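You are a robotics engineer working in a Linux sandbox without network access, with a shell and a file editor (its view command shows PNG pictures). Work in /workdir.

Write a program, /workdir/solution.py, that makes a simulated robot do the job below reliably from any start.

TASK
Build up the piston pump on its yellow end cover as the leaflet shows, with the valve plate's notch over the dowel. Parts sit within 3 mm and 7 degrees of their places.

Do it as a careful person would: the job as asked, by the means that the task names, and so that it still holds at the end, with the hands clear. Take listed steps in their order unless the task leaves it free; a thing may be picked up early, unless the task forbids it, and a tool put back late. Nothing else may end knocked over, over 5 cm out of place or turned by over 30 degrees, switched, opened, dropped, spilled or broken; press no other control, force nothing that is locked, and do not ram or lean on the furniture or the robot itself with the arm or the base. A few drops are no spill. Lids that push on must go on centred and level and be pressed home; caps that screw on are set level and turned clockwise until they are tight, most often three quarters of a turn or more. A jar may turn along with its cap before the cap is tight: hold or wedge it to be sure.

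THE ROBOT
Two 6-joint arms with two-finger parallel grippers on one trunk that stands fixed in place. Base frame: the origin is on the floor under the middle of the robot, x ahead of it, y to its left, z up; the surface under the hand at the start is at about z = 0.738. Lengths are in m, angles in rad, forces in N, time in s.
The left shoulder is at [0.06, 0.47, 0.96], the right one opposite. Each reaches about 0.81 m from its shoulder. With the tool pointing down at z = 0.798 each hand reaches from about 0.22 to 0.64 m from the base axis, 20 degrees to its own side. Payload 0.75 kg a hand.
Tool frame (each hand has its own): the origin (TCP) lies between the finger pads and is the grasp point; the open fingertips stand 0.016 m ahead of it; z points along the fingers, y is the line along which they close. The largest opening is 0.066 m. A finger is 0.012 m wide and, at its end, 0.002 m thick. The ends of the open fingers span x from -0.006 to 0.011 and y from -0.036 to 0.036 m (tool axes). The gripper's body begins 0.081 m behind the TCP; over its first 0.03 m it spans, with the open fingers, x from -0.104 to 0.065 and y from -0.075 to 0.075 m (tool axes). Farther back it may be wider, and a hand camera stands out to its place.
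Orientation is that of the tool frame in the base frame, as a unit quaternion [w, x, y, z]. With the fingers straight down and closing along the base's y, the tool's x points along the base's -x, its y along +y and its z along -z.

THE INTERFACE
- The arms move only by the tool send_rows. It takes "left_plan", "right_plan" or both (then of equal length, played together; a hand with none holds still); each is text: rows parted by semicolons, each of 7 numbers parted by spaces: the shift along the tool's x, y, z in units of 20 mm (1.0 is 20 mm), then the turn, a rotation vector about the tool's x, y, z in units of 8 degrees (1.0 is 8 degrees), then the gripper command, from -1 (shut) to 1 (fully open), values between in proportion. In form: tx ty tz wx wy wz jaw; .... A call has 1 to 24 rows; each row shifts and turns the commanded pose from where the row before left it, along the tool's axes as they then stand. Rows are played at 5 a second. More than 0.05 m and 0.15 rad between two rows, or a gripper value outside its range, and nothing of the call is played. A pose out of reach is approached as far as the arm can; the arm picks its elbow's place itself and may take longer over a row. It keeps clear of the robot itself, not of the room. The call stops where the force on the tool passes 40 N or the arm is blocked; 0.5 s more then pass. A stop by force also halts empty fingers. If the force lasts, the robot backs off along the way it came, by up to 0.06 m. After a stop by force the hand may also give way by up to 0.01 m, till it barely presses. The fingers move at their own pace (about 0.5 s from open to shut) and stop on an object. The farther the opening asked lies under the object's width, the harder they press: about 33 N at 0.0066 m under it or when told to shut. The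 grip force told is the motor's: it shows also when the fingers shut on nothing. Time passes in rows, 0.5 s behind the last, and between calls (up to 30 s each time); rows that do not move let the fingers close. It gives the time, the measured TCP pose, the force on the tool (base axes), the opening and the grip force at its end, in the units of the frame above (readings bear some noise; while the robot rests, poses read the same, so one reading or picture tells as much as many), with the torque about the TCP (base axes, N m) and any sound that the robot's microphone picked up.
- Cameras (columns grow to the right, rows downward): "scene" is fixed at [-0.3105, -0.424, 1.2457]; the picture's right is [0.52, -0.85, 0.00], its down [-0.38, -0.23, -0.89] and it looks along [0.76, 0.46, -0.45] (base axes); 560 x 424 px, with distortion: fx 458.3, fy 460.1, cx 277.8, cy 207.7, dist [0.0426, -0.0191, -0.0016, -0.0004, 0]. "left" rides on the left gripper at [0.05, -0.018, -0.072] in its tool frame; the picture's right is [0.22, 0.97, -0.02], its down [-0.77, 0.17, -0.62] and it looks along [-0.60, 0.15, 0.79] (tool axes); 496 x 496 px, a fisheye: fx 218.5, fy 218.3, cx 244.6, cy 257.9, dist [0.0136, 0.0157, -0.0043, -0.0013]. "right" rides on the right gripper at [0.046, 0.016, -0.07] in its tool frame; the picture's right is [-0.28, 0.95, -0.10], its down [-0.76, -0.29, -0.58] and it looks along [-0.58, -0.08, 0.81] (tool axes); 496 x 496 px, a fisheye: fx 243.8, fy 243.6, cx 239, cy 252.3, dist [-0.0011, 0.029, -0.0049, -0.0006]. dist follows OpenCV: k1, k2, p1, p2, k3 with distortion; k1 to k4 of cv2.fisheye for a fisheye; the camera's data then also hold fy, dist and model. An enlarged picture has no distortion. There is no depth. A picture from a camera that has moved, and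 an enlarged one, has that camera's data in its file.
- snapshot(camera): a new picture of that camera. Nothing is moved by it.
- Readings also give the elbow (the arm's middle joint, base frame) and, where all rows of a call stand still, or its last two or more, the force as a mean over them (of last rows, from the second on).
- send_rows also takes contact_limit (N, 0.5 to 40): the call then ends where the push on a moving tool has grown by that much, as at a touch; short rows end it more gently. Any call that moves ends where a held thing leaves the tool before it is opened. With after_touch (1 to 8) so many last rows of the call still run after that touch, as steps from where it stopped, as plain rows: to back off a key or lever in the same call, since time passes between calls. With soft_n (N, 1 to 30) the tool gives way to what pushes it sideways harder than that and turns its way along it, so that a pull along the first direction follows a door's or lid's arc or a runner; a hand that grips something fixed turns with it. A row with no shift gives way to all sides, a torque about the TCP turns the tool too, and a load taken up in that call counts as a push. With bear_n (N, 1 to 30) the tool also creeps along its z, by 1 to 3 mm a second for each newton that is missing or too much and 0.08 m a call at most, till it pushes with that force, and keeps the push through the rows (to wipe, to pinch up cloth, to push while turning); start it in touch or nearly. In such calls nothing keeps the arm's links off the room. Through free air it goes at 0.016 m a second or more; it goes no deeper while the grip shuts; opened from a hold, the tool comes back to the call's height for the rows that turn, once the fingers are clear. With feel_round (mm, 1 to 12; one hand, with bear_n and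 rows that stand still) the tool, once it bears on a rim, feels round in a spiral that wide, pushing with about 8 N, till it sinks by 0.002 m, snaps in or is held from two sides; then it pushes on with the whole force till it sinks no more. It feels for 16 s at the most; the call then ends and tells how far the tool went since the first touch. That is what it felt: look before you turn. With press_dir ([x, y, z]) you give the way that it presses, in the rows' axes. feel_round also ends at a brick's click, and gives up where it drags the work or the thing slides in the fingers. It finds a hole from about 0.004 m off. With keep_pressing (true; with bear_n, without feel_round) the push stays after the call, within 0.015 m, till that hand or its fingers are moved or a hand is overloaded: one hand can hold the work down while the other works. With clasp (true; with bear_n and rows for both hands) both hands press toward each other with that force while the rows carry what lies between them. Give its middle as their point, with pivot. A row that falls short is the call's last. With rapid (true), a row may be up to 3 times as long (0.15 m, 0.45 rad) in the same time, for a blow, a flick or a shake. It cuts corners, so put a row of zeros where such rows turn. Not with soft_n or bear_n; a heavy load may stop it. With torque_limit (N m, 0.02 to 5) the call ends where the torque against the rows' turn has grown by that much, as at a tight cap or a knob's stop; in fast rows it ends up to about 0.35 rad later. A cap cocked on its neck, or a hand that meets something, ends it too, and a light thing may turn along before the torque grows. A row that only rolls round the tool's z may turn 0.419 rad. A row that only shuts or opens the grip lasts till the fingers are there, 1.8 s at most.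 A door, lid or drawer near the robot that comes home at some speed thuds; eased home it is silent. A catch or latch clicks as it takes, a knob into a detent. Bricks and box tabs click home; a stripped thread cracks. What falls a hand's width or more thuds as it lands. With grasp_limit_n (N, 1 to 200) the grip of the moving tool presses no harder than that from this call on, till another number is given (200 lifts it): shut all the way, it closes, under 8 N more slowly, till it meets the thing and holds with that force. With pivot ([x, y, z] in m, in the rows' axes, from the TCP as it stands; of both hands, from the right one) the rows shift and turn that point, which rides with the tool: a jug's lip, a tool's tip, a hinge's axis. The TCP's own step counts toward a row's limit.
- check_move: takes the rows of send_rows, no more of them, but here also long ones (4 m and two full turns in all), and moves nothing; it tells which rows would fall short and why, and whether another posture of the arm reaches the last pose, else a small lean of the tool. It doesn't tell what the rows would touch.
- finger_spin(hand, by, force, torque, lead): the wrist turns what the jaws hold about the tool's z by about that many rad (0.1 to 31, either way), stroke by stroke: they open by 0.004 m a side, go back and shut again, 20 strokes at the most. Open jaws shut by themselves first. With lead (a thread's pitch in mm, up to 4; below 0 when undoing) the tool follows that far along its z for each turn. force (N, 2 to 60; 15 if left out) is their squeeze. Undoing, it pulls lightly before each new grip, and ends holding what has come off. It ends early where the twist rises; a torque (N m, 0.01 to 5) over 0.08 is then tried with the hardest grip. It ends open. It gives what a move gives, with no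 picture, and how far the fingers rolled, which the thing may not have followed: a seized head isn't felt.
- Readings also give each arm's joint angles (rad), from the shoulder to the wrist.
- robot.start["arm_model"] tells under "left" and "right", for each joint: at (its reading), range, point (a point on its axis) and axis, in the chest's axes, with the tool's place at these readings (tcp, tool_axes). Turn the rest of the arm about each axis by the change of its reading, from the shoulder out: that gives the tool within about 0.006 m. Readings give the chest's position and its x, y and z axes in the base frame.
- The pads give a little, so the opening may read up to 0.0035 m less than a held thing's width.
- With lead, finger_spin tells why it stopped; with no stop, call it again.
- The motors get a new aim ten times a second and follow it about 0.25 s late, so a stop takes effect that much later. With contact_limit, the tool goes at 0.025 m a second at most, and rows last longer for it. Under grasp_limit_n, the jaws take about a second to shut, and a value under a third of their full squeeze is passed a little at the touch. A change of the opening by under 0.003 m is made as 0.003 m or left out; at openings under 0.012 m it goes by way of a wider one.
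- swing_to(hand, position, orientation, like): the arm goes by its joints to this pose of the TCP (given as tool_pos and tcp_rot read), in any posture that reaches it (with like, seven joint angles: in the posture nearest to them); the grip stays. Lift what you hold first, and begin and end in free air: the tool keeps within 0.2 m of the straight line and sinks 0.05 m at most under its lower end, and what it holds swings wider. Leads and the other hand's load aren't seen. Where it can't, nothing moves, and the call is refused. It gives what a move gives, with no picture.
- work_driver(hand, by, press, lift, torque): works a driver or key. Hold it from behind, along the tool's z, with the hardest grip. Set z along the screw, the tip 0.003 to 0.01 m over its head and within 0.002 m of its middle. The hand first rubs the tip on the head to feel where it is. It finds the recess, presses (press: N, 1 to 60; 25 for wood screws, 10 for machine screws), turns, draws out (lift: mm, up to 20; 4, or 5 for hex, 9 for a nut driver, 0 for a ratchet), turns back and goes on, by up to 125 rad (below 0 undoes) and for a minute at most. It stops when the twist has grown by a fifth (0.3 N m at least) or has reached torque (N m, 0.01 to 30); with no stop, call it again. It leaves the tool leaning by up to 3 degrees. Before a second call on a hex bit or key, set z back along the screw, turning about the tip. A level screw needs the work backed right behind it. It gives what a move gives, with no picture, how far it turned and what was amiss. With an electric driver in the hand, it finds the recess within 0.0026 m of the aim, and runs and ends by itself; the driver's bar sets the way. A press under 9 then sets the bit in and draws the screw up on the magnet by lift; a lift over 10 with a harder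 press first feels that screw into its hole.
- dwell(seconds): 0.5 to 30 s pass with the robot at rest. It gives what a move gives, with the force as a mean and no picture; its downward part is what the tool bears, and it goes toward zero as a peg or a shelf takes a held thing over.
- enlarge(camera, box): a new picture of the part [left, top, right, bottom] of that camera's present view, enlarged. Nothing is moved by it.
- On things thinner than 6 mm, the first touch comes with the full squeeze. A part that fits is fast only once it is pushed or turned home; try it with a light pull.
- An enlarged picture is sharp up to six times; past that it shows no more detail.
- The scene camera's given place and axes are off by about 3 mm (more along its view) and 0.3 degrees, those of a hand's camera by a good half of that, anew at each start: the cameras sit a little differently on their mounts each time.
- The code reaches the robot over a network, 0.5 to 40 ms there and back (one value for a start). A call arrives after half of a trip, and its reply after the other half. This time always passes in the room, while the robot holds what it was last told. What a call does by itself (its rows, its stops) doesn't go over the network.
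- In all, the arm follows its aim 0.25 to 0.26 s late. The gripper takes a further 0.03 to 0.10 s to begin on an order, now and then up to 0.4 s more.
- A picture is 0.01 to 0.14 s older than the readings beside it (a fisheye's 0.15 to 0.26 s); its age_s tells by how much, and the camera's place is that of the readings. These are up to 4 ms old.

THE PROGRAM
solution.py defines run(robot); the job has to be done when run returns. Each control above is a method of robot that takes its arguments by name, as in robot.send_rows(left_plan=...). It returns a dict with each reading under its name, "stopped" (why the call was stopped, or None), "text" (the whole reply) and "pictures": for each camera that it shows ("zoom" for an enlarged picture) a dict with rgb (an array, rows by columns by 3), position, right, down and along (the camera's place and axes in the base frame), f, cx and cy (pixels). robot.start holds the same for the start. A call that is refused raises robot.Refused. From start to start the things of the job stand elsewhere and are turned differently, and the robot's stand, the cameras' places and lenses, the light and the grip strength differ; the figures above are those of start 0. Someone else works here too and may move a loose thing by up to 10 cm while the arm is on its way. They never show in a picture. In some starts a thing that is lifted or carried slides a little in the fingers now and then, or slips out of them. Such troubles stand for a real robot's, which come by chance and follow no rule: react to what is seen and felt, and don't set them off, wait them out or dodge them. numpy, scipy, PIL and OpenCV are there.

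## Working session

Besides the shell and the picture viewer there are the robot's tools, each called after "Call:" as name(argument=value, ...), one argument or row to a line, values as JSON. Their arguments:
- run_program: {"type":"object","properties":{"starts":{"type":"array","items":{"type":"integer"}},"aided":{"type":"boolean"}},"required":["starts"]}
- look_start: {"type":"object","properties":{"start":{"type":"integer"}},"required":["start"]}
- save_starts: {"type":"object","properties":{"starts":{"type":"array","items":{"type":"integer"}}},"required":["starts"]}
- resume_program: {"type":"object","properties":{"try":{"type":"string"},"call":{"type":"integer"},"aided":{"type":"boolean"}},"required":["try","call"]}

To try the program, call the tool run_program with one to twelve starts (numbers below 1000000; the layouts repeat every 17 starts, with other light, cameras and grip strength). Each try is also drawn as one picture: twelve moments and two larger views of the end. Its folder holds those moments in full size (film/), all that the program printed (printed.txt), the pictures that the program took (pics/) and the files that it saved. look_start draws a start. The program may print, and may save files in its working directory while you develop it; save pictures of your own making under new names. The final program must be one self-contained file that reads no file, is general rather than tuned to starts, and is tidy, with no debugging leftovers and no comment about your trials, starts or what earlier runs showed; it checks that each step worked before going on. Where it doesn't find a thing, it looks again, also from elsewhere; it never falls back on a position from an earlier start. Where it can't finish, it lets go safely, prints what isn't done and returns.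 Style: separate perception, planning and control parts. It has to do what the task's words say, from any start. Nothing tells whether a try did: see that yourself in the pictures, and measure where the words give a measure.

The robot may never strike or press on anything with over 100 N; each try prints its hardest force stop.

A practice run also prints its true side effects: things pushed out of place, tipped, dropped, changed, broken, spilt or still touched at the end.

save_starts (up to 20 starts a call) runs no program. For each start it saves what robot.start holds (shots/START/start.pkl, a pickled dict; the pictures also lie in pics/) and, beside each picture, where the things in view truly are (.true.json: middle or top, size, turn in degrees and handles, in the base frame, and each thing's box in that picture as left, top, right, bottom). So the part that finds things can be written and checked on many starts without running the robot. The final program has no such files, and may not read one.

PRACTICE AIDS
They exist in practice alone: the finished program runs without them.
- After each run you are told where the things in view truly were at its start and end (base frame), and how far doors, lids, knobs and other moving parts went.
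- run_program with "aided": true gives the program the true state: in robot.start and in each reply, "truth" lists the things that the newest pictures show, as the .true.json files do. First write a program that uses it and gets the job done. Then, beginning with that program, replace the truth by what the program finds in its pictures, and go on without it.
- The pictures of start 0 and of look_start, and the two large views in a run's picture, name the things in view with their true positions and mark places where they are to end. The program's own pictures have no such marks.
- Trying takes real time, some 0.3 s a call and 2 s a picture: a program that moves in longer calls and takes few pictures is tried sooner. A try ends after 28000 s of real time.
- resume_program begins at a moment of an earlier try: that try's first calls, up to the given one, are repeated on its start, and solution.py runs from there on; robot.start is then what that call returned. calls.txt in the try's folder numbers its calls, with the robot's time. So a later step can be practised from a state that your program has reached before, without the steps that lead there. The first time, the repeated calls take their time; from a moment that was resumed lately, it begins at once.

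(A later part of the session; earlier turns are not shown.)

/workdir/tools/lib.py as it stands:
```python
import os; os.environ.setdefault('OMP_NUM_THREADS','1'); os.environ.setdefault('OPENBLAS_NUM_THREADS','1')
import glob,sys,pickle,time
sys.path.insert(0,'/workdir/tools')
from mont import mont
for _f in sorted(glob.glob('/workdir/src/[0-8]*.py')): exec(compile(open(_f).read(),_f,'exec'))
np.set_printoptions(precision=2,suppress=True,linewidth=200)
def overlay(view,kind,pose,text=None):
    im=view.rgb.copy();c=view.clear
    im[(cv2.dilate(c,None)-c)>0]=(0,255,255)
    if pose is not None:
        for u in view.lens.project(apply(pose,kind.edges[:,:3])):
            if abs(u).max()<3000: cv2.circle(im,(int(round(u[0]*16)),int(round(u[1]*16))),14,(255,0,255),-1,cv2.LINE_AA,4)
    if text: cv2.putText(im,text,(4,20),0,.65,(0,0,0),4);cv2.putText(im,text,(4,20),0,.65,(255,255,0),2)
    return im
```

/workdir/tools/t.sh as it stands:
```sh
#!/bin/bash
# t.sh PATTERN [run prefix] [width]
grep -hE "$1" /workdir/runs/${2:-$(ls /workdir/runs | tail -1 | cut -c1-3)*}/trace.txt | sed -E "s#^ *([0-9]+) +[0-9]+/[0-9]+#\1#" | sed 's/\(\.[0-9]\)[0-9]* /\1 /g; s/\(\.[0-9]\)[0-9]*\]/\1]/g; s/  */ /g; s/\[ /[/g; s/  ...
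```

```bash
cd /workdir && cat src/40_bench.py
```

```text
# ------------------------------------------------------------------------------------------------
# Perception: what stands on the bench
# ------------------------------------------------------------------------------------------------

PROFILE_FIT, GOOD_FIT, SURE_FIT, CERTAIN_FIT = 0.33, 0.5, 0.6, 0.72
FAINT_MATCH, LIKELY_MATCH = 0.3, 0.42


@dataclass(eq=False)
class Thing:
    kind: Kind
    pose: np.ndarray
    level: float = None     # height of its top over the table, if it stands upright on something known
    fitted: bool = False
    mark: Landmark = None
    inverted: bool = False  # it stands on its head, and the pose is that of its underside
    endwise: bool = False   # it lies where the fingers have to take it by its ends

    @property
    def top(self):
        return self.pose[:3, 3]

    @property
    def width(self):
        return self.kind.height if self.endwise else 2 * self.kind.radius

    @property
    def face(self):
        return UNDERSIDES[self.kind] if self.inverted else self.kind

    @property
    def on_pedestal(self):
        return abs((self.level or 0) - self.kind.height - BOARD_SIZE[2] - ON_PEDESTAL) < MM

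    @property
    def solid(self):
        if self.kind is COVER:
            return Solid(self.pose, COVER.height, half=(0.064, 0.056))
        return Solid(self.pose, self.kind.height, self.kind.radius)


class Bench:
    """The robot's knowledge of the parts, kept up to date by looking at them."""

    def __init__(self, calibration):
        self.calibration = calibration
        self.chart = Chart()
        self.things = []
        self.last_seen = {}
        self.fixtures = []
        self.standing_hand = []

    def all(self, kind, fitted=None):
        return [t for t in self.things if t.kind is kind and fitted in (None, t.fitted)]

    def lacks(self, kind):
        return len(self.all(kind)) < ORDER.count(kind)

    def lose(self, thing):
        """Notes that a thing is no longer where it was."""
        self.things.remove(thing)
        self.last_seen[thing.kind] = thing.top

    def lost_near(self, kind, place):
        return self.lacks(kind) and kind in self.last_seen and norm((self.last_seen[kind] - place)[:2]) < 0.04

    def solids(self, without=None):
        table = Solid(upright(self.calibration.table * UP), 0.2, 2.0)
        return [table, *self.fixtures, *self.standing_hand, *(t.solid for t in self.things if t is not without)]

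    def heights_round(self, thing, place):
        """The heights of all that would be under a part at that place, or close beside it."""
        solids = [*self.fixtures[:2], *(t.solid for t in self.things if t is not thing)]
        return [self.calibration.table, *(s.pose[2, 3] for s in solids if s.aside(place) < thing.kind.radius + 6 * MM)]

    def faces(self, kind):
        """The faces that a part may turn upward; one that has been lost may be upside down."""
        fallen = kind in self.last_seen and not self.all(kind, fitted=True)
        return [kind, UNDERSIDES[kind]] if fallen and kind in UNDERSIDES else [kind]

    def bedded(self, kind, pose):
        """The pose of a part's profile when it lies there, on what is under its middle or under its ends."""
        profile, solids = PROFILES[kind], [self.solids()[0], *self.fixtures[:2], self.all(COVER)[0].solid]
        tip, middle, top = (max(s.pose[2, 3] for s in solids if s.aside(apply(pose, (x * profile.radius, 0, 0))) < 0)
                            for x in (-0.9, 0, 0.9))
        tip, top = (tip, top) if kind.slender and middle < max(tip, top) else (middle, middle)
        slope = profile.slope + np.arcsin((top - tip) / (2 * profile.radius))
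        return make_pose(rot_z(np.arctan2(pose[1, 0], pose[0, 0])) @ rot_y(-slope),
                         [*pose[:2, 3], (tip + top) / 2 + profile.height])

    def view(self, arm, kind, pose, reach):
        """An enlarged view of a part near a pose, with the held part and taller neighbours masked."""
        view = arm.zoom(pose, kind.radius + reach, kind.relief)
        if view:
            to_camera = inverse(self.calibration.camera(view.stance))
            mirrored = 1.5 * MM if kind is SPRING else 0.0
            for thing in self.things:
                top = arm.tool @ arm.hold if thing is arm.held else thing.pose
                above = top[2, 3] - pose[2, 3]
                if above > 3 * MM and thing.kind is not COVER and level_distance(top, pose) < 0.15:
                    view.hide_cylinder(to_camera @ top, thing.kind.radius + mirrored, min(thing.kind.height, above))
        return view

    def measure(self, arm, kind, pose, reach, yaws=None, lifts=(0.0,), tilt=LEVEL):
        """A good fit of a part near that pose, or None."""
        view = self.view(arm, kind, pose, reach)
        if view is None:
            return None
        guess = inverse(self.calibration.camera(view.stance)) @ pose
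        fit = locate(view, kind, guess, reach, all_yaws(kind, 4 * DEG) if yaws is None else yaws, lifts, tilt)
        return fit if fit and fit.quality > GOOD_FIT else None

    def measure_upper_face(self, arm, kind, pose, reach, **leeway):
        """A good fit of whichever face a part turns upward, or None."""
        fits = [self.measure(arm, face, pose, reach, **leeway) for face in self.faces(kind)]
        return max(filter(None, fits), key=lambda fit: fit.quality + fit.kind.favour, default=None)

    def pose_of(self, fit, guess=None, spread=None):
        """A fit's pose in the base frame, blended with a guess if one is given."""
        camera = self.calibration.camera(fit.stance)
        return camera @ (fit.pose if guess is None else fit.blend(inverse(camera) @ guess, spread))

    def level_of(self, thing, fit):
        """How badly a fit agrees with the likeliest support at its place, and the top's height on that one."""
        kind, table, place = thing.kind, self.calibration.table, self.pose_of(fit)[:3, 3]
        feet = [(0.0, max((kind.radius - 3 * MM - solid.aside(place) for solid in self.fixtures[:2]), default=0))]
        for solid, berth in zip(self.fixtures, (ON_PEDESTAL, IN_RACK)):
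            feet += [(solid.height + rise, solid.aside(place)) for rise in {0, berth * (kind.berth == berth)}]
        feet += [(other.top[2] - table, 0) for other in self.things
                 if other.kind.wide and other is not thing and other.solid.aside(place) < 0]
        doubt = (0.0032 + 0.12 * MM / kind.radius) * norm(fit.pose[:3, 3]) + 0.2 * MM
        return min((np.hypot((table + foot + kind.height - place[2]) / doubt, np.clip(conflict / (4 * MM), 0, 3)),
                    foot + kind.height) for foot, conflict in feet)

    def record(self, thing, fit, stays=1.2 * MM):
        """Takes in a fit of an upright thing; farther off than `stays`, it has been moved."""
        seen, mark = self.pose_of(fit), thing.mark
        spread = spread_of(0.05, 0.3 * MM, 0.15 * DEG, 0.2)
        guess = upright([*seen[:2, 3], self.calibration.table + thing.level], yaw_of(seen))
        seen = self.pose_of(fit, guess, spread) if stays < 0.01 else seen
        if (mark is None or abs(mark.level - thing.level) > MM or level_distance(seen, mark.pose) > stays
                or abs(wrap(yaw_of(seen) - mark.state[3])) * thing.kind.radius > stays):
            thing.mark = Landmark(np.append(seen[:3, 3], yaw_of(seen)), thing.level)
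        self.calibration.add(fit, thing.mark)
        thing.pose = self.pose_of(fit, thing.mark.pose, spread)

    def record_loose(self, thing, fit):
        """Takes in a fit of a loose thing, which may lie askew or on something unknown."""
        disagreement, thing.level = self.level_of(thing, fit)
        thing.inverted = fit.kind is not thing.kind
        if disagreement > 4 or tilt_of(self.pose_of(fit)) > 3 * DEG:
            thing.pose, thing.level, thing.mark = self.pose_of(fit), None, None
        else:
            self.record(thing, fit, stays=4 * MM)

    def observe(self, arm, thing, reach=8 * MM):
        """Looks at a thing again; tells whether it is there."""
        kind, before = thing.kind, thing.pose
        if kind in PROFILES and lies(before):
            return self.observe_lying(arm, thing)
        fit = self.measure_upper_face(arm, kind, before, reach) if thing.level else None
        if not thing.fitted and (fit is None or fit.quality < CERTAIN_FIT):
            other = self.measure_upper_face(arm, kind, before, reach, lifts=(-8 * MM, 0, 8 * MM),
                                            tilt=ASKEW if kind.wide else LEVEL)
            if fit is None or other and other.quality > fit.quality + 0.15:
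                fit = other
        if fit:
            (self.record if thing.fitted else self.record_loose)(thing, fit)
        if kind is COVER and level_distance(thing.pose, before) > 2 * MM:
            self.carry([part for part in self.things if part.fitted and part is not thing], before, thing.pose)
        return fit is not None

    def observe_lying(self, arm, thing):
        """Looks at a part that has fallen over; tells whether it is there."""
        kind, profile, reach = thing.kind, PROFILES[thing.kind], max(0.012, 0.7 * thing.kind.radius)
        place = self.bedded(kind, thing.pose @ inverse(kind.from_profile))
        if (view := self.view(arm, profile, place, reach)) is None:
            return False
        camera = self.calibration.camera(view.stance)
        guess = inverse(camera) @ place
        sectors = [np.arange(-24, 25, 2) * DEG] if kind.slender else np.array_split(all_yaws(profile, 4 * DEG), 6)
        fit = best_fit(locate(view, profile, guess, reach, yaws, (0.0,), 2 * DEG) for yaws in sectors)
        if fit is None or fit.quality < (PROFILE_FIT if kind.slender else SURE_FIT):
            return False
        guess = guess @ upright((0, 0, 0), yaw_of(inverse(guess) @ fit.pose))
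        score, pose = right_way_round(view, profile, fit.blend(guess, spread_of(0.05, 0.1 * MM, 0.1 * DEG, 0.5)))
        thing.pose = camera @ pose @ kind.from_profile
        return score > 0.75

    def observe_rotor(self, arm):
        """Looks at the fitted retainer together with the pistons in it; tells whether it is there."""
        retainer, count = self.all(RETAINER)[0], len(self.all(PISTON, fitted=True))
        guess = shifted(retainer.pose, (PISTON.seated - RETAINER.seated) * UP)
        yaws = np.arange(-24, 25, 3) * DEG
        fit = (self.measure(arm, ROTORS[count], guess, 6 * MM, yaws)
               or self.measure(arm, ROTORS[count], guess, 0.014, yaws, tilt=ASKEW))
        if fit:
            seen = self.pose_of(fit, guess, spread_of(0.05, 0.3 * MM, 0.15 * DEG, 0.5))
            self.set_rotor(upright([*seen[:2, 3], retainer.top[2]], yaw_of(seen)))
        return fit is not None

    def set_rotor(self, pose):
        """Gives the fitted retainer a new pose; the pistons in it go along."""
        retainer = self.all(RETAINER)[0]
        self.carry([retainer, *self.all(PISTON, fitted=True)], retainer.pose, pose)

    @staticmethod
    def carry(things, before, after):
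        """Lets upright things go along with the motion from one upright pose to another."""
        for thing in things:
            pose = after @ inverse(before) @ thing.pose
            thing.pose, thing.mark = upright(pose[:3, 3], yaw_of(pose)), None

    def find_over(self, arm, thing, seat, highest):
        """Looks for a part on its seat and up to that far straight over it; tells whether it is there."""
        before = thing.pose
        for tilt in (LEVEL, ASKEW) if thing.kind.wide else (LEVEL,):
            for height in np.arange(0, highest + 4 * MM, 7 * MM):
                thing.pose = shifted(seat, height * UP)
                fit = self.measure(arm, thing.kind, thing.pose, 4 * MM + height / 20, lifts=(0, 3.5 * MM), tilt=tilt)
                if fit:
                    thing.pose = self.pose_of(fit, upright(thing.top, yaw_of(self.pose_of(fit))),
                                              spread_of(0.8 * MM + height / 15, 0.02, tilt, 0.5))
                    return True
        thing.pose = before
        return False

    def observe_held(self, arm):
        """Measures how the held part sits in the fingers; tells whether it was seen."""
        kind, mount = arm.held.face, self.calibration.mount(arm.hand)
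        top_shows = (inverse(arm.hold) @ mount)[2, 3] > 0.03
        if not top_shows or (view := arm.zoom(arm.tool @ arm.hold, kind.radius + 7 * MM, kind.relief)) is None:
            return False
        yaws = np.arange(-20, 21, 4) * DEG if kind.symmetry else [0.0]
        for slides in np.array([(0, -4), (-8, -12), (4, -16)]) * MM:
            fit = locate(view, kind, inverse(mount) @ arm.hold, 7 * MM, yaws, slides,
                         (0.3 if kind.slender else 4) * DEG)
            if fit and fit.quality > GOOD_FIT:
                arm.hold = mount @ fit.pose
                return True
        return False

    def observe_swing(self, arm, watcher):
        """Measures from the side, with the other hand's camera, how a piston has swung in the fingers."""
        axis, head = arm.hold[:3, 2], arm.hold[:3, 3]
        hanging = (arm.tool @ make_pose(rot_y(np.arctan2(-axis[2], axis[0])), head)
                   @ upright((-HELD_PISTON.radius, 0, 0)))
        view = watcher.zoom(hanging @ upright(0.012 * UP), HELD_PISTON.radius + 6 * MM, 0.024)
        fit = view and locate_swung(view, inverse(self.calibration.camera(view.stance)) @ hanging)
        if fit and fit.quality > GOOD_FIT:
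            turn = np.cross(axis, (inverse(arm.tool) @ self.pose_of(fit))[:3, 0])
            arm.hold = to_pose(np.append(head, turn)) @ make_pose(arm.hold[:3, :3])

    def survey(self, arm):
        """A plain picture, which also goes into the chart."""
        view = arm.snapshot()
        self.chart.add(view, self.calibration.camera(view.stance), self.calibration.table)
        return view

    def scan(self, arm, kinds, least_match):
        """Adds the parts of those kinds that are under the hand's camera and are not yet known."""
        view = self.survey(arm)
        to_camera = inverse(self.calibration.camera(view.stance))
        for kind in kinds:
            for thing in self.things if kind not in self.last_seen else []:
                view.hide_cylinder(to_camera @ thing.pose, thing.kind.radius + MM, thing.kind.height)
            self._scan_standing(arm, view, kind, least_match)
            fallen = kind in self.last_seen or kind.slender and least_match < LIKELY_MATCH
            if fallen and kind in PROFILES and self.lacks(kind):
                self._scan_lying(arm, view, kind)

    def _candidates(self, view, kind, feet):
        camera, table = self.calibration.camera(view.stance), self.calibration.table
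        planes = [inverse(camera) @ upright([*camera[:2, 3], table + foot + kind.height]) for foot in feet]
        return [each for plane in planes for each in candidates(view, kind, plane, 0.7 * (camera[2, 3] - table), 24)]

    def _is_new(self, camera, point):
        """Whether the line of sight to a point passes clear of the tops of all known things."""
        ray = point - camera[:3, 3]
        return min(norm(np.cross(thing.top - point, ray)) for thing in self.things) > 0.012 * norm(ray)

    def _scan_standing(self, arm, view, kind, least_match):
        camera, tried, misses = self.calibration.camera(view.stance), [], 0
        found = [each for face in self.faces(kind) for each in self._candidates(view, face, (3 * MM, 22 * MM))]
        for score, pose in sorted(found, key=lambda each: -each[0]):
            if score < least_match or misses == 7 or not self.lacks(kind):
                break
            place = camera @ pose
            sight = np.linspace(place[:3, 3] + 0.015 * UP, camera[:3, 3], 30)
            if (all(norm(np.cross(pose[:3, 3], ray)) > kind.radius for ray in tried)
                    and self._is_new(camera, place[:3, 3])
                    and view.shows(apply(pose, cylinder_points(kind.radius, 0, 1))).mean() > 0.8
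                    and all(solid.distances(sight).min() > 0 for solid in self.solids())):
                tried.append(pose[:3, 3] / norm(pose[:3, 3]))
                misses += not self.identify(arm, kind, place)

    def _scan_lying(self, arm, view, kind):
        camera, profile, found = self.calibration.camera(view.stance), PROFILES[kind], []
        for match, pose in self._candidates(view, profile, (0.0, COVER.height)):
            score, pose = right_way_round(view, profile, pose)
            sight = np.linspace((camera @ pose)[:3, 3], camera[:3, 3], 60)
            if kind.slender or all(t.solid.distances(sight).min() > kind.radius / 2 for t in self.things):
                found.append((match * score, Thing(kind, camera @ pose @ kind.from_profile)))
        for score, thing in sorted(found, key=lambda each: -each[0])[:8]:
            if score > 0.19 and self.lacks(kind) and self._is_new(camera, thing.top) and self.observe_lying(arm, thing):
                self.things.append(thing)

    def identify(self, arm, kind, place):
        """Looks closely whether a part of that kind is near a pose, and adds it if so."""
        fallen = kind.wide and kind in self.last_seen
        lifts = self.calibration.table + np.array([0, 8, 17, 30]) * MM + kind.height - place[2, 3]
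        fit = self.measure_upper_face(arm, kind, place, 5 * MM, lifts=lifts, tilt=ASKEW if fallen else LEVEL)
        thing = Thing(kind, place)
        if fit and fit.quality > SURE_FIT and (self.level_of(thing, fit)[0] < 2.6
                                               or fallen and fit.kind is kind and fit.quality > CERTAIN_FIT):
            self.things.append(thing)
            self.record_loose(thing, fit)
        return thing in self.things
```

```bash
cd /workdir && cat src/70_scout.py src/74_handler.py src/78_job.py src/90_run.py
```

```text
# ------------------------------------------------------------------------------------------------
# The job
# ------------------------------------------------------------------------------------------------

class Scout:
    """Carries the hands' cameras over the bench to find things."""

    FIRST_ROUND = [(0.37, 0.12), (0.36, 0.35), (0.58, 0.37), (0.57, 0.14)]
    SECOND_ROUND = [(0.28, 0.23), (0.47, 0.25), (0.47, 0.48), (0.68, 0.27), (0.6, 0.03), (0.3, 0.03), (0.28, 0.45)]

    def __init__(self, bench, mover):
        self.bench, self.mover, self.calibration = bench, mover, bench.calibration

    def sight_cover(self, arm, guess, reach):
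        """A view and a good fit of the cover, as seen by a hand that may be some degrees off."""
        view = self.bench.view(arm, COVER, guess, reach)
        fit = view and locate(view, COVER, inverse(self.calibration.camera(view.stance)) @ guess, reach,
                              all_yaws(COVER, 4 * DEG), (-0.014, 0.0, 0.014), 4 * DEG)
        return (view, fit) if fit and fit.quality > GOOD_FIT else (None, None)

    def find_cover(self):
        for place in ((0.43, 0.02), (0.43, -0.04), (0.38, 0.2), (0.38, -0.2), (0.52, 0.12), (0.52, -0.12)):
            arm = self.mover.nearest_arm(place)
            self.mover.look_from(arm, place, 0.33, lean=22 * DEG)
            plane = upright([*arm.camera[:2, 3], self.calibration.table + COVER.height])
            for _, pose in candidates(arm.snapshot(), COVER, inverse(arm.camera) @ plane, 0.25, 4):
                _, fit = self.sight_cover(arm, arm.camera @ pose, 0.015)
                if fit:
                    cover = Thing(COVER, self.bench.pose_of(fit), COVER.height, fitted=True)
                    self.bench.record(cover, fit, stays=0.06)
                    return cover
        raise Hopeless("the end cover is nowhere to be seen")

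    def calibrate(self, cover):
        """Looks at the cover from several sides with each hand, and finds its dowel."""
        dowel = []
        for arm in self.mover.arms.values():
            seen = 0
            for height, spin, lean in ((0.3, 0.3, 35), (0.25, 1.3, 15), (0.23, 2.6, 5),
                                       (0.23, 0.9, 40), (0.2, 0.3, 30)):
                self.mover.look_from(arm, cover.top, height if seen else 0.3, spin, lean * DEG)
                reach = 0.025 if seen else 0.06
                view, fit = self.sight_cover(arm, cover.pose, reach)
                if fit:
                    self.bench.record(cover, fit, stays=reach)
                    dowel.append(dowel_scores(view, fit.pose))
                    seen += 1
            if seen < 3:
                raise Failed("the end cover cannot be made out")
        cover.pose = cover.pose @ upright((0, 0, 0), np.nanmedian(dowel, axis=0).argmax() * TURN / 4)

    def check_cover(self):
        """Looks whether the pump still stands in its place, and finds it again if not."""
        cover, *parts = [thing for thing in self.bench.things if thing.fitted]
        for arm in reversed(self.mover.arms.values()):
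            self.mover.look_from(arm, cover.top, 0.27)
            if self.bench.observe(arm, cover):
                return
        found = self.find_cover().pose
        turn = wrap(yaw_of(found) - yaw_of(cover.pose), TURN / 4)
        self.bench.carry([cover, *parts], cover.pose, with_yaw(found, yaw_of(cover.pose) + turn))
        if not parts:
            self.calibrate(cover)

    def missing(self):
        return [kind for kind in MOST_DISTINCT_FIRST if self.bench.lacks(kind)]

    def survey(self):
        """Finds the cover if need be, and the fixtures and all loose parts anew."""
        bench = self.bench
        if not bench.things:
            cover = self.find_cover()
            self.calibrate(cover)
            bench.things.append(cover)
        bench.chart = Chart()
        for place in self.both_sides(self.FIRST_ROUND[::-1], "right"):
            self.mover.look_from(self.mover.nearest_arm(place), place, 0.31, lean=20 * DEG)
            bench.survey(self.mover.nearest_arm(place))
        bench.things = [thing for thing in bench.things if thing.fitted]
        bench.fixtures = bench.chart.fixtures(self.calibration.table, bench.things[0].solid)
        self.search()

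    @staticmethod
    def both_sides(places, first):
        return [(x, -y * SIDE[hand]) for hand in (first, OTHER[first]) for x, y in places]

    def comb(self, places, height, least_match=LIKELY_MATCH):
        """Looks down from one place after the other for as long as a part is missing."""
        for place in places:
            if self.missing():
                self.mover.look_from(self.mover.nearest_arm(place), place, height, lean=10 * DEG)
                self.bench.scan(self.mover.nearest_arm(place), self.missing(), least_match)

    def search(self):
        """Looks for the missing parts, first where they were lost and then all over the bench."""
        for kind, place in self.bench.last_seen.items():
            if self.bench.lacks(kind):
                outward = direction(self.mover.nearest_arm(place).chain.bearing(place))
                self.comb([place + step * outward for step in (-0.03, -0.13, 0.08)], 0.26 + kind.height / 2)
        self.comb(self.both_sides(self.FIRST_ROUND, "left"), 0.3)
        self.comb([fixture.pose[:3, 3] for fixture in self.bench.fixtures[1::-1]], 0.35, FAINT_MATCH)
        self.comb(self.both_sides(self.SECOND_ROUND, "left"), 0.28, FAINT_MATCH)
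        self.comb(self.both_sides(np.add(self.FIRST_ROUND, 0.05), "right"), 0.36, FAINT_MATCH)


class Handler:
    """Picks parts up and puts them down."""

    def __init__(self, bench, mover):
        self.bench, self.mover, self.planner = bench, mover, mover.planner
        self.origin = None    # the station and the heading of the latest pick
        self.bad_spots = []    # where putting something down has failed

    def station(self, thing, pose=None):
        """Where and how the fingers take a thing as it lies, or would take it in another pose."""
        kind, pose = thing.kind, thing.pose if pose is None else pose
        foot, heights = kind.lowest(pose), self.bench.heights_round(thing, pose[:3, 3])
        floor = max(height for height in heights if height <= max(foot + 3 * MM, min(heights)))
        depth, play = min(kind.grip_depth, max(pose[2, 3] - floor, kind.height) - MM), 13 * MM
        if thing.endwise:
            depth = kind.height / 2 + 6 * MM
        elif kind in PROFILES and lies(thing.pose):
            depth, play = PROFILES[kind].grip_depth, 7 * MM
        return Station(pose, depth, min(thing.width + play, FULL_OPENING),
                       max(max(heights) + 8 * MM - foot, kind.grip_depth + 0.012, 0.02),
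                       self.bench.solids(thing), kind.mass, thing.endwise)

    def pick(self, thing, plan):
        """Takes a thing and lifts it clear; returns the arm that holds it."""
        arm, kind = self.mover.arms[plan.hand], thing.kind
        station = self._come_over(arm, thing, plan)
        goal = station.grip(plan.pick_heading, plan.lean)
        point = apply(inverse(goal), thing.top)
        arm.approach(shifted(goal, (station.depth + 2 * MM) * UP), point, 1.6 * MM)
        if arm.lower(goal, point, 7 * MM) > 3 * MM:
            raise Failed(f"the fingers do not get round the {kind.name}")
        arm.hold = inverse(arm.tool) @ thing.pose
        arm.hold[1, 3] = thing.endwise * arm.hold[1, 2] * kind.height / 2
        self.origin = station, plan.pick_heading
        try:
            arm.set_opening(thing.width - 3 * MM, rows=5)
            arm.set_opening(0.0)
            arm.held = thing
            self.check_grip(arm)
            self._loosen(arm)
        except Failed:
            arm.held = None
            arm.set_opening(station.opening)
            raise
        arm.lift(station.rise, arm.foot, station.rise)
        self.check_grip(arm)
        return arm

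    def _come_over(self, arm, thing, plan):
        """Brings the open fingers over a thing, looking on the way whether it is still there."""
        station, inverted = self.station(thing), thing.inverted
        safe = max(station.rise, self.bench.calibration.table + 0.072 + station.depth - station.top[2])
        for height in sorted({safe, station.depth + 0.012}, reverse=True):
            self.mover.travel(arm, station.grip(plan.pick_heading, plan.lean, height))
            arm.set_opening(station.opening)
            arm.settle()
            if not self.bench.observe(arm, thing, 10 * MM):
                self.bench.lose(thing)
                raise Failed(f"the {thing.kind.name} is no longer where it was")
            station = self.station(thing)
        if thing.inverted != inverted:
            raise Failed(f"the {thing.kind.name} is the other way up")
        return station

    def _loosen(self, arm):
        """Makes a gripped part ready to be lifted."""
        thing, kind = arm.held, arm.held.kind
        if thing.on_pedestal and kind.hole <= WIDEST_SPIGOT:
            self._tip(arm)
        slides = lies(thing.pose) or thing.level and not thing.on_pedestal
        for _ in range(2):
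            if slides and self.planner.overload(arm.hand, arm.tool, arm.load):
                points = np.vstack([hand_points(arm.opening),
                                    apply(arm.hold, cylinder_points(kind.radius, kind.height - 5 * MM, 3))])
                solids = [s for s in self.bench.solids(thing) if s.pose[2, 3] > kind.lowest(thing.pose) + 3 * MM]
                arm.bear(self.planner.drag(arm.hand, arm.tool, arm.load, points, solids), 0.0)

    def _tip(self, arm):
        """Tips a gripped plate toward the board's middle, so that the board stays down, until it gives.

        A plate that sits tight on its spigot would take the board along if it were simply lifted.
        """
        start, axis = arm.tool, upright(arm.held.top, heading_of(arm.tool))
        way = -np.sign(apply(inverse(axis), self.bench.fixtures[0].pose[:3, 3])[1])
        for first, last, rows, loose in ((0, 7, 20, 5), (7, 8, 24, 5), (8, 9, 24, 5), (9, 10, 24, 4.1)):
            arm.bear([axis @ make_pose(rot_x(way * angle * DEG)) @ inverse(axis) @ start
                      for angle in np.linspace(first, last, rows)], 4.0)
            if self.bench.observe_held(arm) and tilt_of(arm.tool @ arm.hold) > loose * DEG:
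                return
        raise Failed(f"the {arm.held.kind.name} sits tight on its spigot")

    @staticmethod
    def check_grip(arm):
        if not arm.grips:
            raise Failed(f"the {arm.held.kind.name} is not in the fingers")

    @staticmethod
    def let_go(arm, station):
        thing, pose = arm.held, arm.tool @ arm.hold
        thing.pose, thing.level, thing.mark, arm.held = pose, None, None, None
        if thing.inverted and lies(pose):
            thing.pose, thing.inverted = pose @ thing.kind.other_end, False
        arm.set_opening(station.opening, rows=3)
        arm.lift(max(pose[2, 3] - arm.tool[2, 3] + FINGER_END, station.depth) + 0.01, arm.hold[:3, 3])

    def spots(self, thing, side):
        """Places on the bare table with room for a thing, from that side of the robot (or its middle) outward."""
        table, *solids = self.bench.solids(thing)
        places = np.insert(self.bench.chart.open_places(0.07 if thing.inverted else 0.04), 2, table.pose[2, 3], axis=1)
        room = np.min([solid.distances(places + 5 * MM * UP) for solid in solids], axis=0) - thing.kind.radius
        costs = norm(places[:, :2] - [0.37, -0.17 * side], axis=1) + 3 * np.maximum(0.08 - room, 0)
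        chosen = []
        for index in np.argsort(costs)[:150]:
            if room[index] > 0.03 and all(norm(places[index] - other) > 0.055 for other in chosen + self.bad_spots):
                chosen.append(places[index])
        return chosen[:12]

    def set_down(self, arm, station, heading, keyed=False):
        symmetry = int(keyed or station.endwise)
        self.bad_spots.append(station.top - arm.held.kind.height * UP)
        self.mover.travel(arm, shifted(arm.placing(station.pose, heading, symmetry), 0.035 * UP), 0.7)
        arm.settle()
        self.bench.observe_held(arm)
        goal = arm.placing(station.pose, heading, symmetry)
        arm.follow(straight(arm.tool, shifted(goal, 0.025 * UP)), 0.4)
        arm.lower(shifted(goal, -1.2 * MM * UP), arm.foot, 6 * MM, 4.0)
        self.let_go(arm, station)
        self.bad_spots.pop()

    def _best_move(self, thing, spots, poses_at, onward):
        """The plan and the station for the first spot that has a pose with a finite `onward` cost, or None."""
        here = self.station(thing)
        for spot in spots:
            options = []
            for there in (self.station(thing, pose) for pose in poses_at(spot)):
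                plan = self.planner.plan(here, there, SIDE, int(thing.kind.keyed))
                if plan and np.isfinite(cost := onward(there)):
                    options.append((cost + plan.cost, plan, there))
            if options:
                return min(options, key=lambda option: option[0])[1:]
        return None

    def next_move(self, thing, hand, onward):
        """A move to where `onward` gives a finite cost, or else one that leads up to it, or None.

        Before a part can be stood up, it is laid on its side if it is upside down, or another way round if need be.
        """
        kind, yaws = thing.kind, np.arange(12) * TURN / 12
        spots = [spot for side in (SIDE[hand], 0, -SIDE[hand]) for spot in self.spots(thing, side)[:7]]

        def standing(spot):
            return [upright(spot + kind.height * UP, yaw) for yaw in (yaws[::2] if kind.keyed else yaws[:1])]

        def lying(spot):
            return [self.bench.bedded(kind, upright(spot, yaw)) @ kind.from_profile for yaw in yaws]

        def raising(station):
            middle = station.top - kind.height / 2 * station.pose[:3, 2]
            here = self.station(thing, station.pose @ kind.other_end) if thing.inverted else station
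            there = self.station(thing, upright([*middle[:2], self.bench.calibration.table + kind.height]))
            plan = self.planner.plan(replace(here, endwise=False), there, SIDE, 0)
            return plan.cost if plan else np.inf

        if thing.inverted or thing.endwise:
            return self._best_move(thing, spots, lying, raising)
        move = self._best_move(thing, spots, standing, onward)
        if move is None and kind in PROFILES and lies(thing.pose):
            move = (self._best_move(thing, spots, standing, lambda station: 0.0)
                    or self._best_move(thing, spots, lying, raising))
        return move

    def _grip_cost(self, thing, endwise):
        thing.endwise = endwise
        plan = self.planner.plan(self.station(thing), self.station(thing), SIDE, 0)
        return plan.cost + 4 * endwise if plan else np.inf

    def _find_grip(self, thing):
        """Tells whether a thing can be taken at all: by its ends or with a grip between the usual ones, if need be."""
        ways = {False, lies(thing.pose) and thing.kind in PROFILES and thing.kind.height < FULL_OPENING}
        for count in range(20):
            self.planner.stagger = wrap(count * np.array([0.755, 0.57]), 1) * [6 * DEG, 10 * DEG]
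            cost, thing.endwise = min((self._grip_cost(thing, way), way) for way in ways)
            if np.isfinite(cost):
                return True
        return False

    def relocate(self, thing, hand, onward):
        """Makes a thing's next move toward a place for that hand; tells whether there is one."""
        move = self.next_move(thing, hand, onward) if self._find_grip(thing) else None
        self.planner.stagger = (0.0, 0.0)
        if move:
            plan, there = move
            self.planner.tried_plans.append(plan)
            self.set_down(self.pick(thing, plan), there, plan.place_heading, thing.kind.keyed)
        return move is not None

    def empty(self, arm):
        """Frees a hand after a mishap: notes what it has dropped, and leaves in place what it cannot lift clear."""
        arm.settle()
        thing = arm.held
        thing.pose = arm.tool @ arm.hold
        if arm.opening < 3 * MM:
            arm.held = None
            self.bench.lose(thing)
            return
        station = self.station(thing)
        with suppress(Failed):
            arm.lift(station.rise, arm.foot, station.rise)
        if apply(arm.tool, arm.foot)[2] > max(self.bench.heights_round(thing, thing.top)) - 0.01:
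            self._put_aside(arm)
        else:
            arm.lower(shifted(arm.tool, -0.12 * UP), arm.foot, 6 * MM, 4.0)
            self.let_go(arm, station)

    def _put_aside(self, arm):
        thing, lean = arm.held, np.arctan2(arm.hold[0, 2], -arm.hold[2, 2])
        for spot in [] if thing.endwise else self.spots(thing, SIDE[arm.hand]):
            station = self.station(thing, upright(spot + thing.kind.height * UP))
            cost, heading = min((self.planner.station_cost(arm.hand, station, heading, lean), heading)
                                for heading in arm.chain.bearing(spot) + Planner.SPINS)
            if np.isfinite(cost):
                self.set_down(arm, station, heading)
                return
        self.set_down(arm, *self.origin)


class Job:
    """Fits the parts one after the other, and puts things in order after a mishap."""

    TRIES = 8

    def __init__(self, robot):
        mounts = {hand: inverse(read_tool(robot.start, hand)) @ camera_pose(robot.start["pictures"][hand])
                  for hand in SIDE}
        self.calibration = Calibration(mounts)
        self.bench = Bench(self.calibration)
        self.pump = Pump(self.bench)
        self.planner = Planner(self.calibration)
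        self.mover = Mover(robot, self.bench, self.planner)
        self.scout = Scout(self.bench, self.mover)
        self.steady = Steady(self.pump, self.mover)
        self.handler = Handler(self.bench, self.mover)
        self.fitter = Fitter(self.pump, self.mover, self.steady)
        self.plan = None    # how the latest part was taken to the pump

    def gather_pistons(self):
        """Moves the pistons that the right hand could hardly reach past the growing pump."""
        def onward(station):
            crowded = replace(station, solids=station.solids + self.pump.finished_solids())
            return 0.0 if self.planner.can_reach("right", crowded) else np.inf

        for piston in self.bench.all(PISTON):
            if onward(self.handler.station(piston)):
                self.handler.relocate(piston, "right", onward)

    def choose(self, kind):
        """The part of that kind that is easiest to fit, and the way to do it; it is moved first if need be."""
        if not self.bench.all(kind, fitted=False):
            self.steady.leave()
            self.scout.survey()
        occupant = self.pump.occupant(kind)
        things = [occupant] if occupant else self.bench.all(kind, fitted=False)
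        if not things:
            raise Hopeless(f"the {kind.name} cannot be found")

        def way(station):
            return self.planner.plan(station, self.pump.station(kind), ["right"] if kind is PISTON else SIDE,
                                     kind.symmetry)

        def onward(station):
            return plan.cost if (plan := way(station)) else np.inf

        for _ in range(4):
            if kind is PISTON:
                self.steady.stand_by()
            options = [(thing, plan) for thing in things
                       if not (lies(thing.pose) or thing.inverted) and (plan := way(self.handler.station(thing)))]
            if options:
                return min(options, key=lambda option: option[1].cost)
            self.steady.leave()
            hand = "right" if kind is PISTON else self.mover.nearest_arm(things[0].top).hand
            if not any(self.handler.relocate(thing, hand, onward) for thing in things):
                break
        for thing in things:
            self.bench.lose(thing)
        raise Failed(f"the {kind.name} is out of reach")

    def fit_next(self):
        kind = self.pump.to_do()[0]
        if kind is not PISTON and self.steady.present:
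            self.steady.stand_by()
            self.steady.leave()
        thing = self.pump.occupant(kind)
        if thing and self.pump.is_started(thing):
            self.steady.stand_by()
        elif thing is None or not self.pump.is_home(thing):
            thing, self.plan = self.choose(kind)
            self.planner.tried_plans.append(self.plan)
            if kind is PISTON and thing is self.pump.occupant(kind):
                self.steady.hold()
            arm = self.handler.pick(thing, self.plan)
            self.fitter.insert(arm, self.plan.place_heading)
            self.handler.let_go(arm, self.pump.station(kind))
        self.fitter.finish(thing, self.plan)

    def empty_hands(self):
        for arm in self.mover.arms.values():
            if arm.held:
                if self.steady.gripping:
                    self.steady.relax()
                    self.steady.hold()
                self.handler.empty(arm)
        self.steady.leave()

    def recover(self):
        """Empties the hands and finds out how things stand."""
        self.empty_hands()
        if self.bench.fixtures and self.pump.to_do():
            self.scout.check_cover()
            kind = self.pump.to_do()[0]
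            thing = Thing(kind, self.pump.seat(kind))
            if self.plan and self.bench.lost_near(kind, thing.top):
                self.bench.things.append(thing)
                if not self.fitter.inspect(thing, self.plan):
                    self.bench.lose(thing)
            self.scout.search()

    def withdraw(self):
        self.empty_hands()
        for arm in self.mover.arms.values():
            self.mover.park(arm)

    def attempt(self, step):
        """Runs a step until it works, and recovers in between."""
        for count in range(1, self.TRIES + 1):
            try:
                if count > 1:
                    self.recover()
                step()
                self.planner.tried_plans = []
                return
            except TROUBLES as trouble:
                if count == self.TRIES or isinstance(trouble, Hopeless):
                    raise
                print(f"Trying again: {trouble}")

    def assemble(self):
        self.attempt(self.scout.survey)
        self.attempt(self.gather_pistons)
        while self.pump.to_do():
            self.attempt(self.fit_next)


def run(robot):
    job = Job(robot)
    try:
        job.assemble()
        print("The pump is built up.")
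    except TROUBLES as trouble:
        print(f"Stopping, as {trouble}. Not fitted: {', '.join(kind.name for kind in job.pump.to_do())}.")
    for _ in range(3):
        try:
            job.withdraw()
            return
        except TROUBLES as trouble:
            print(f"The hands are not clear yet: {trouble}")
```

```bash
cd /workdir && tail -15 runs/073_start260/printed.txt; ls runs/073_start260 | head -50; cat tools/fits.py; tools/t.sh "LYING|_P" '073*' 160 | tail -60
```

```text
Trying again: resumed
fall ball guide [0.47 0.24 0.87] 34.427895967778696
Trying again: let fall
in f
    r=old(*a,**k)
  File "solution.py", line 2778, in fit_next
    thing, self.plan = self.choose(kind)
                       ~~~~~~~~~~~^^^^^^
  File "solution.py", line 2745, in choose
    raise Hopeless(f"the {kind.name} cannot be found")
<run_path>.Hopeless: the ball guide cannot be found

calls.txt
ck_1135.pkl
ck_378.pkl
ck_387.pkl
ck_485.pkl
ck_514.pkl
film
film.png
log.pkl
pics
printed.txt
solution.py
trace.txt
from lib import *
from PIL import Image
KINDS={k.name:k for k in list(globals().values()) if isinstance(k,Kind)}
KINDS.update({'rotor%d'%i:k for i,k in enumerate(ROTORS)})
KINDS['piston']=PISTON
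KINDS.update({k.name+'_P':k for k in PROFILES.values()});KINDS.update({k.name+'_U':k for k in UNDERSIDES.values()})
def load(run):
    run=glob.glob(f'/workdir/runs/{run}')[0];d=pickle.load(open(run+'/log.pkl','rb'));d['run']=run;return d
def pic(d,p):
    if 'files' not in d:
        F=sorted((f for f in glob.glob(d['run']+'/pics/*.png') if '/000_' not in f),key=lambda f:int(f.split('/')[-1].split('_')[0]))
        C=d.get('piccalls') or [x['pic']['call'] for x in d['log'] if x['t']=='view'];d['files']=dict(zip(C[::-1],F[::-1]))
    return dict(p,rgb=np.array(Image.open(d['files'][p['call']]).convert('RGB')))
def view(d,e):
    v=[x for x in d['log'] if x['t']=='view' and x['pic']['call']==e['pic']['call']][0]
    V=View(pic(d,v['pic']),Stance(v['hand'],v['joints'],v['load']),v['mount'],v['op'],v.get('plane',inverse(v['cam'])@upright(v['table']*UP)))
    if 'clear' in e: V.clear=cv2.imdecode(e['clear'],0)
    return V
if __name__=='__main__':
    ims=[]
    for run in sys.argv[1].split(','):
        d=load(run);sel=sys.argv[2]
        for e in d['log']:
            if e['t']=='fit' and eval(sel,dict(c=e['pic']['call'],q=e['q'] or 0,k=e['kind'],tilt=e['tilt']/DEG)):
                ims.append(overlay(view(d,e),KINDS[e['kind']],e['pose'],'%s %d %s %.2f'%(run.split('start')[-1],e['pic']['call'],e['kind'],e['q'] or 0)))
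    print(len(ims));mont(ims[:20],'/workdir/v/a.png',4 if len(ims)<=12 else 5,400 if len(ims)<=12 else 330)
1752 fit l ball guide_P q0.1 [-10.2 -3.1 0.6] [-0.8 -0.1 -167.5]
1752 fit l ball guide_P q0.1 [8.4 -1.6 0.6] [-0.1 -0.1 -81.2]
1752 fit l ball guide_P q0.1 [8.7 -8.5 0.1] [0.2 0.4 -64.4]
1752 LYING ball guide False [626.4 176.7 785.5] [-0.8 -0.4 -0.]
1770 fit l ball guide_P q0.2 [-0.6 -6.2 -3.6] [-0.0 0.5 1.8]
1770 fit l ball guide_P q0.1 [-9.8 -1.7 2.0] [0.1 -0.2 81.3]
1770 fit l ball guide_P q0.2 [2.5 -5.8 -5.9] [0.7 -0.0 178.2]
1770 fit l ball guide_P q0.1 [1.0 -4.9 -1.6] [-1.7 0.0 179.3]
1770 fit l ball guide_P q0.1 [-8.9 -2.2 2.5] [-0.7 -0.5 -104.3]
1770 fit l ball guide_P q0.1 [-0.8 5.5 -0.0] [-0.0 -0.0 -19.2]
1770 LYING ball guide False [719.4 158. 785.5] [0.9 0.1 0.]
1771 fit l ball guide_P q0.2 [-0.4 7.4 0.2] [0.1 -1.3 17.8]
1771 fit l ball guide_P q0.2 [7.1 1.8 0.2] [0.1 -0.1 81.1]
1771 fit l ball guide_P q0.1 [6.4 10.2 -2.6] [-4.9 0.1 178.6]
1771 fit l ball guide_P q0.2 [-0.6 9.5 3.4] [-2.7 -0.1 -176.1]
1771 fit l ball guide_P q0.2 [-0.3 10.3 1.4] [0.1 0.1 -81.3]
1771 fit l ball guide_P q0.1 [2.9 9.8 0.2] [0.1 0.8 -26.1]
1771 LYING ball guide False [653.3 32.8 785.5] [-0.9 0.2 0.]
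1772 fit l ball guide_P q0.3 [-2.4 -0.3 1.0] [-0.0 -0.4 -5.8]
1772 fit l ball guide_P q0.3 [-3.7 2.9 -2.3] [0.8 -1.0 74.1]
1772 fit l ball guide_P q0.1 [-3.4 3.4 -4.6] [-1.4 0.4 141.9]
1772 fit l ball guide_P q0.1 [3.5 1.3 -3.6] [0.0 0.0 -166.3]
1772 fit l ball guide_P q0.3 [-5.6 -0.4 4.0] [-0.4 -0.3 -101.5]
1772 fit l ball guide_P q0.3 [-2.4 -0.3 1.0] [-0.0 -0.9 -5.6]
1772 LYING ball guide False [687.5 120.6 753.5] [0. -1. -0.]
1773 fit l ball guide_P q0.4 [0.1 -0.5 -4.2] [-0.0 0.8 1.1]
1773 fit l ball guide_P q0.3 [1.7 -1.9 1.9] [-0.9 0.8 97.7]
1773 fit l ball guide_P q0.2 [0.9 -1.1 -4.2] [3.4 -0.2 174.2]
1773 fit l ball guide_P q0.3 [2.9 1.5 2.9] [-3.4 -0.2 -175.0]
1773 fit l ball guide_P q0.4 [1.3 -1.7 -0.9] [0.0 -0.0 -93.0]
1773 fit l ball guide_P q0.4 [0.9 -1.0 -3.8] [0.0 0.6 -4.0]
1773 LYING ball guide False [552.3 135.7 753.5] [0.4 0.8 0.]
1774 fit l ball guide_P q0.2 [-0.1 0.2 2.0] [-0.0 0.6 2.4]
1774 fit l ball guide_P q0.2 [7.9 -3.0 0.5] [-0.5 0.5 99.8]
1774 fit l ball guide_P q0.2 [3.1 -0.9 -2.2] [1.0 -0.0 168.2]
1774 fit l ball guide_P q0.2 [1.4 -1.1 -3.] [-4.8 -0.0 178.0]
1774 fit l ball guide_P q0.2 [10.3 -5.1 1.0] [0.1 0.1 -81.8]
1774 fit l ball guide_P q0.2 [3.7 -3.0 5.8] [-0. 0.1 -4.2]
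1774 LYING ball guide False [660.0 14.8 753.5] [-0.9 0.2 0.]
1775 fit l ball guide_P q0.2 [-9.5 4.9 -2.6] [-0. 0.0 1.]
1775 fit l ball guide_P q0.2 [-7.2 7.5 0.2] [0.4 -0.4 90.3]
1775 fit l ball guide_P q0.2 [-10.7 5.7 -3.5] [0.5 -0.0 170.1]
1775 fit l ball guide_P q0.3 [-11. 3.1 0.7] [0.8 -0.0 -176.1]
1775 fit l ball guide_P q0.2 [-11.1 6.0 -5.9] [-0.1 -0.0 -120.1]
1775 fit l ball guide_P q0.3 [-6.6 3.9 4.5] [0.0 0.3 -4.3]
1775 LYING ball guide False [673.1 140.1 785.5] [-0.9 0.1 0.]
1776 fit l ball guide_P q0.2 [-10.9 4.6 -0.1] [0.5 -1.2 49.4]
1776 fit l ball guide_P q0.2 [-8.8 0. 2.8] [0.2 -0.1 114.6]
1776 fit l ball guide_P q0.3 [-8.6 -1.1 1.6] [0.3 -0.1 119.3]
1776 fit l ball guide_P q0.2 [-9.9 5.6 0.5] [-0.2 -0.0 -142.4]
1776 fit l ball guide_P q0.2 [-7.5 -0.4 -2.3] [0.6 0.9 -62.9]
1776 fit l ball guide_P q0.2 [-6.0 1.6 1.6] [0.5 0.9 -60.2]
1776 LYING ball guide False [676.9 26.4 785.5] [0.6 0.7 0.]
1777 fit l ball guide_P q0.3 [6.1 -4.2 2.6] [0.1 -0.8 20.1]
1777 fit l ball guide_P q0.3 [3.2 -5.6 -1.2] [-0.1 0.0 106.9]
1777 fit l ball guide_P q0.2 [1.3 -9.4 -0.2] [-0.2 0.0 171.1]
1777 fit l ball guide_P q0.4 [5.8 -4.9 0.2] [-1.0 -0.1 -158.9]
1777 fit l ball guide_P q0.3 [0.7 -3.9 4.3] [-0.9 -1.4 -69.1]
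1777 fit l ball guide_P q0.3 [1.6 -4.1 0.0] [-0.6 -1.1 -59.]
1777 LYING ball guide False [556.8 130.7 785.5] [0.7 -0.6 0.]
```

```bash
cd /workdir && python3 tools/fits.py 073_start260 "k=='ball guide_P' and q>.4" | tail -40; cat dev/x_fall3.py dev/x_upto.py; cat tools/pp.py; cat tools/refit.py
```

```text
33
FALL=[BARREL,SPRING,GUIDE]
def _fall(f,arm,heading):
    k=arm.held.kind
    if k in FALL:
        FALL.remove(k)
        end=f._seated(arm,heading,f.pump.hover(k));P=Planner.sweep(arm.hand,shifted(arm.tool,.03*UP),end)
        P=[p for p in P[:int(len(P)*.45)+1] if level_distance(p,end)>.13] or P[:1]
        f.mover.travel(arm,P[-1],.7)
        arm.follow(straight(arm.tool,arm.tool@to_pose([0,0,0,0,.6,0])),.5)
        print('fall',k.name,(arm.tool@arm.hold)[:3,3].round(3),tilt_of(arm.tool@arm.hold)/DEG)
        arm.set_opening(FULL_OPENING);arm.lift(.03,arm.foot);arm.set_opening(0.)
        raise Failed('let fall')
wrapm(Fitter,'insert',before=_fall)
def _upto(j):
    if j.pump.to_do()[0] is RETAINER: raise Hopeless('enough')
wrapm(Job,'fit_next',before=_upto)
# pp.py RUNDIR call,call,lo-hi [w] [cols] -> v/a.png  (no hooks needed)
import sys,glob,cv2,numpy as np
run=glob.glob('/workdir/runs/'+sys.argv[1])[0]
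fs=sorted((int(f.split('/')[-1].split('_')[0]),f) for f in glob.glob(run+'/pics/*.png'))
w=int(sys.argv[3]) if len(sys.argv)>3 else 400;cols=int(sys.argv[4]) if len(sys.argv)>4 else 4
ims=[]
for c in sys.argv[2].split(','):
    lo,hi=(c.split('-')*2)[:2]
    for k,f in fs:
        if int(lo)<=k<=int(hi):
            im=cv2.resize(cv2.imread(f),(w,w),interpolation=cv2.INTER_AREA);cv2.putText(im,f.split('/')[-1],(4,16),0,.5,(0,255,255));ims.append(im)
print(len(ims));ims=ims[:24]
while len(ims)%cols: ims.append(ims[0]*0)
cv2.imwrite('/workdir/v/a.png',np.vstack([np.hstack(ims[i:i+cols]) for i in range(0,len(ims),cols)]))
from fits import *
Q={}
for run in sys.argv[1].split(','):
    d=load(run)
    for e in d['log']:
        if e['t']=='fit' and e['q'] and e['kind']!='end cover' and (len(sys.argv)<3 or e['kind'] in sys.argv[2]):
            f=locate(view(d,e),KINDS[e['kind']],e['guess'],e['reach'],e['yaws'],e['lifts'],e['tilt'])
            Q.setdefault(e['kind'],[]).append('%.2f>%.2f(%.1f)'%(e['q'],f.quality,((e['cam']@f.pose)[2,3]-d['table'])/MM if e['tilt']<.01 else (f.pose-e['guess'])[2,3]/MM) if f else 'None')
for k,v in Q.items(): print(k,*v)
```

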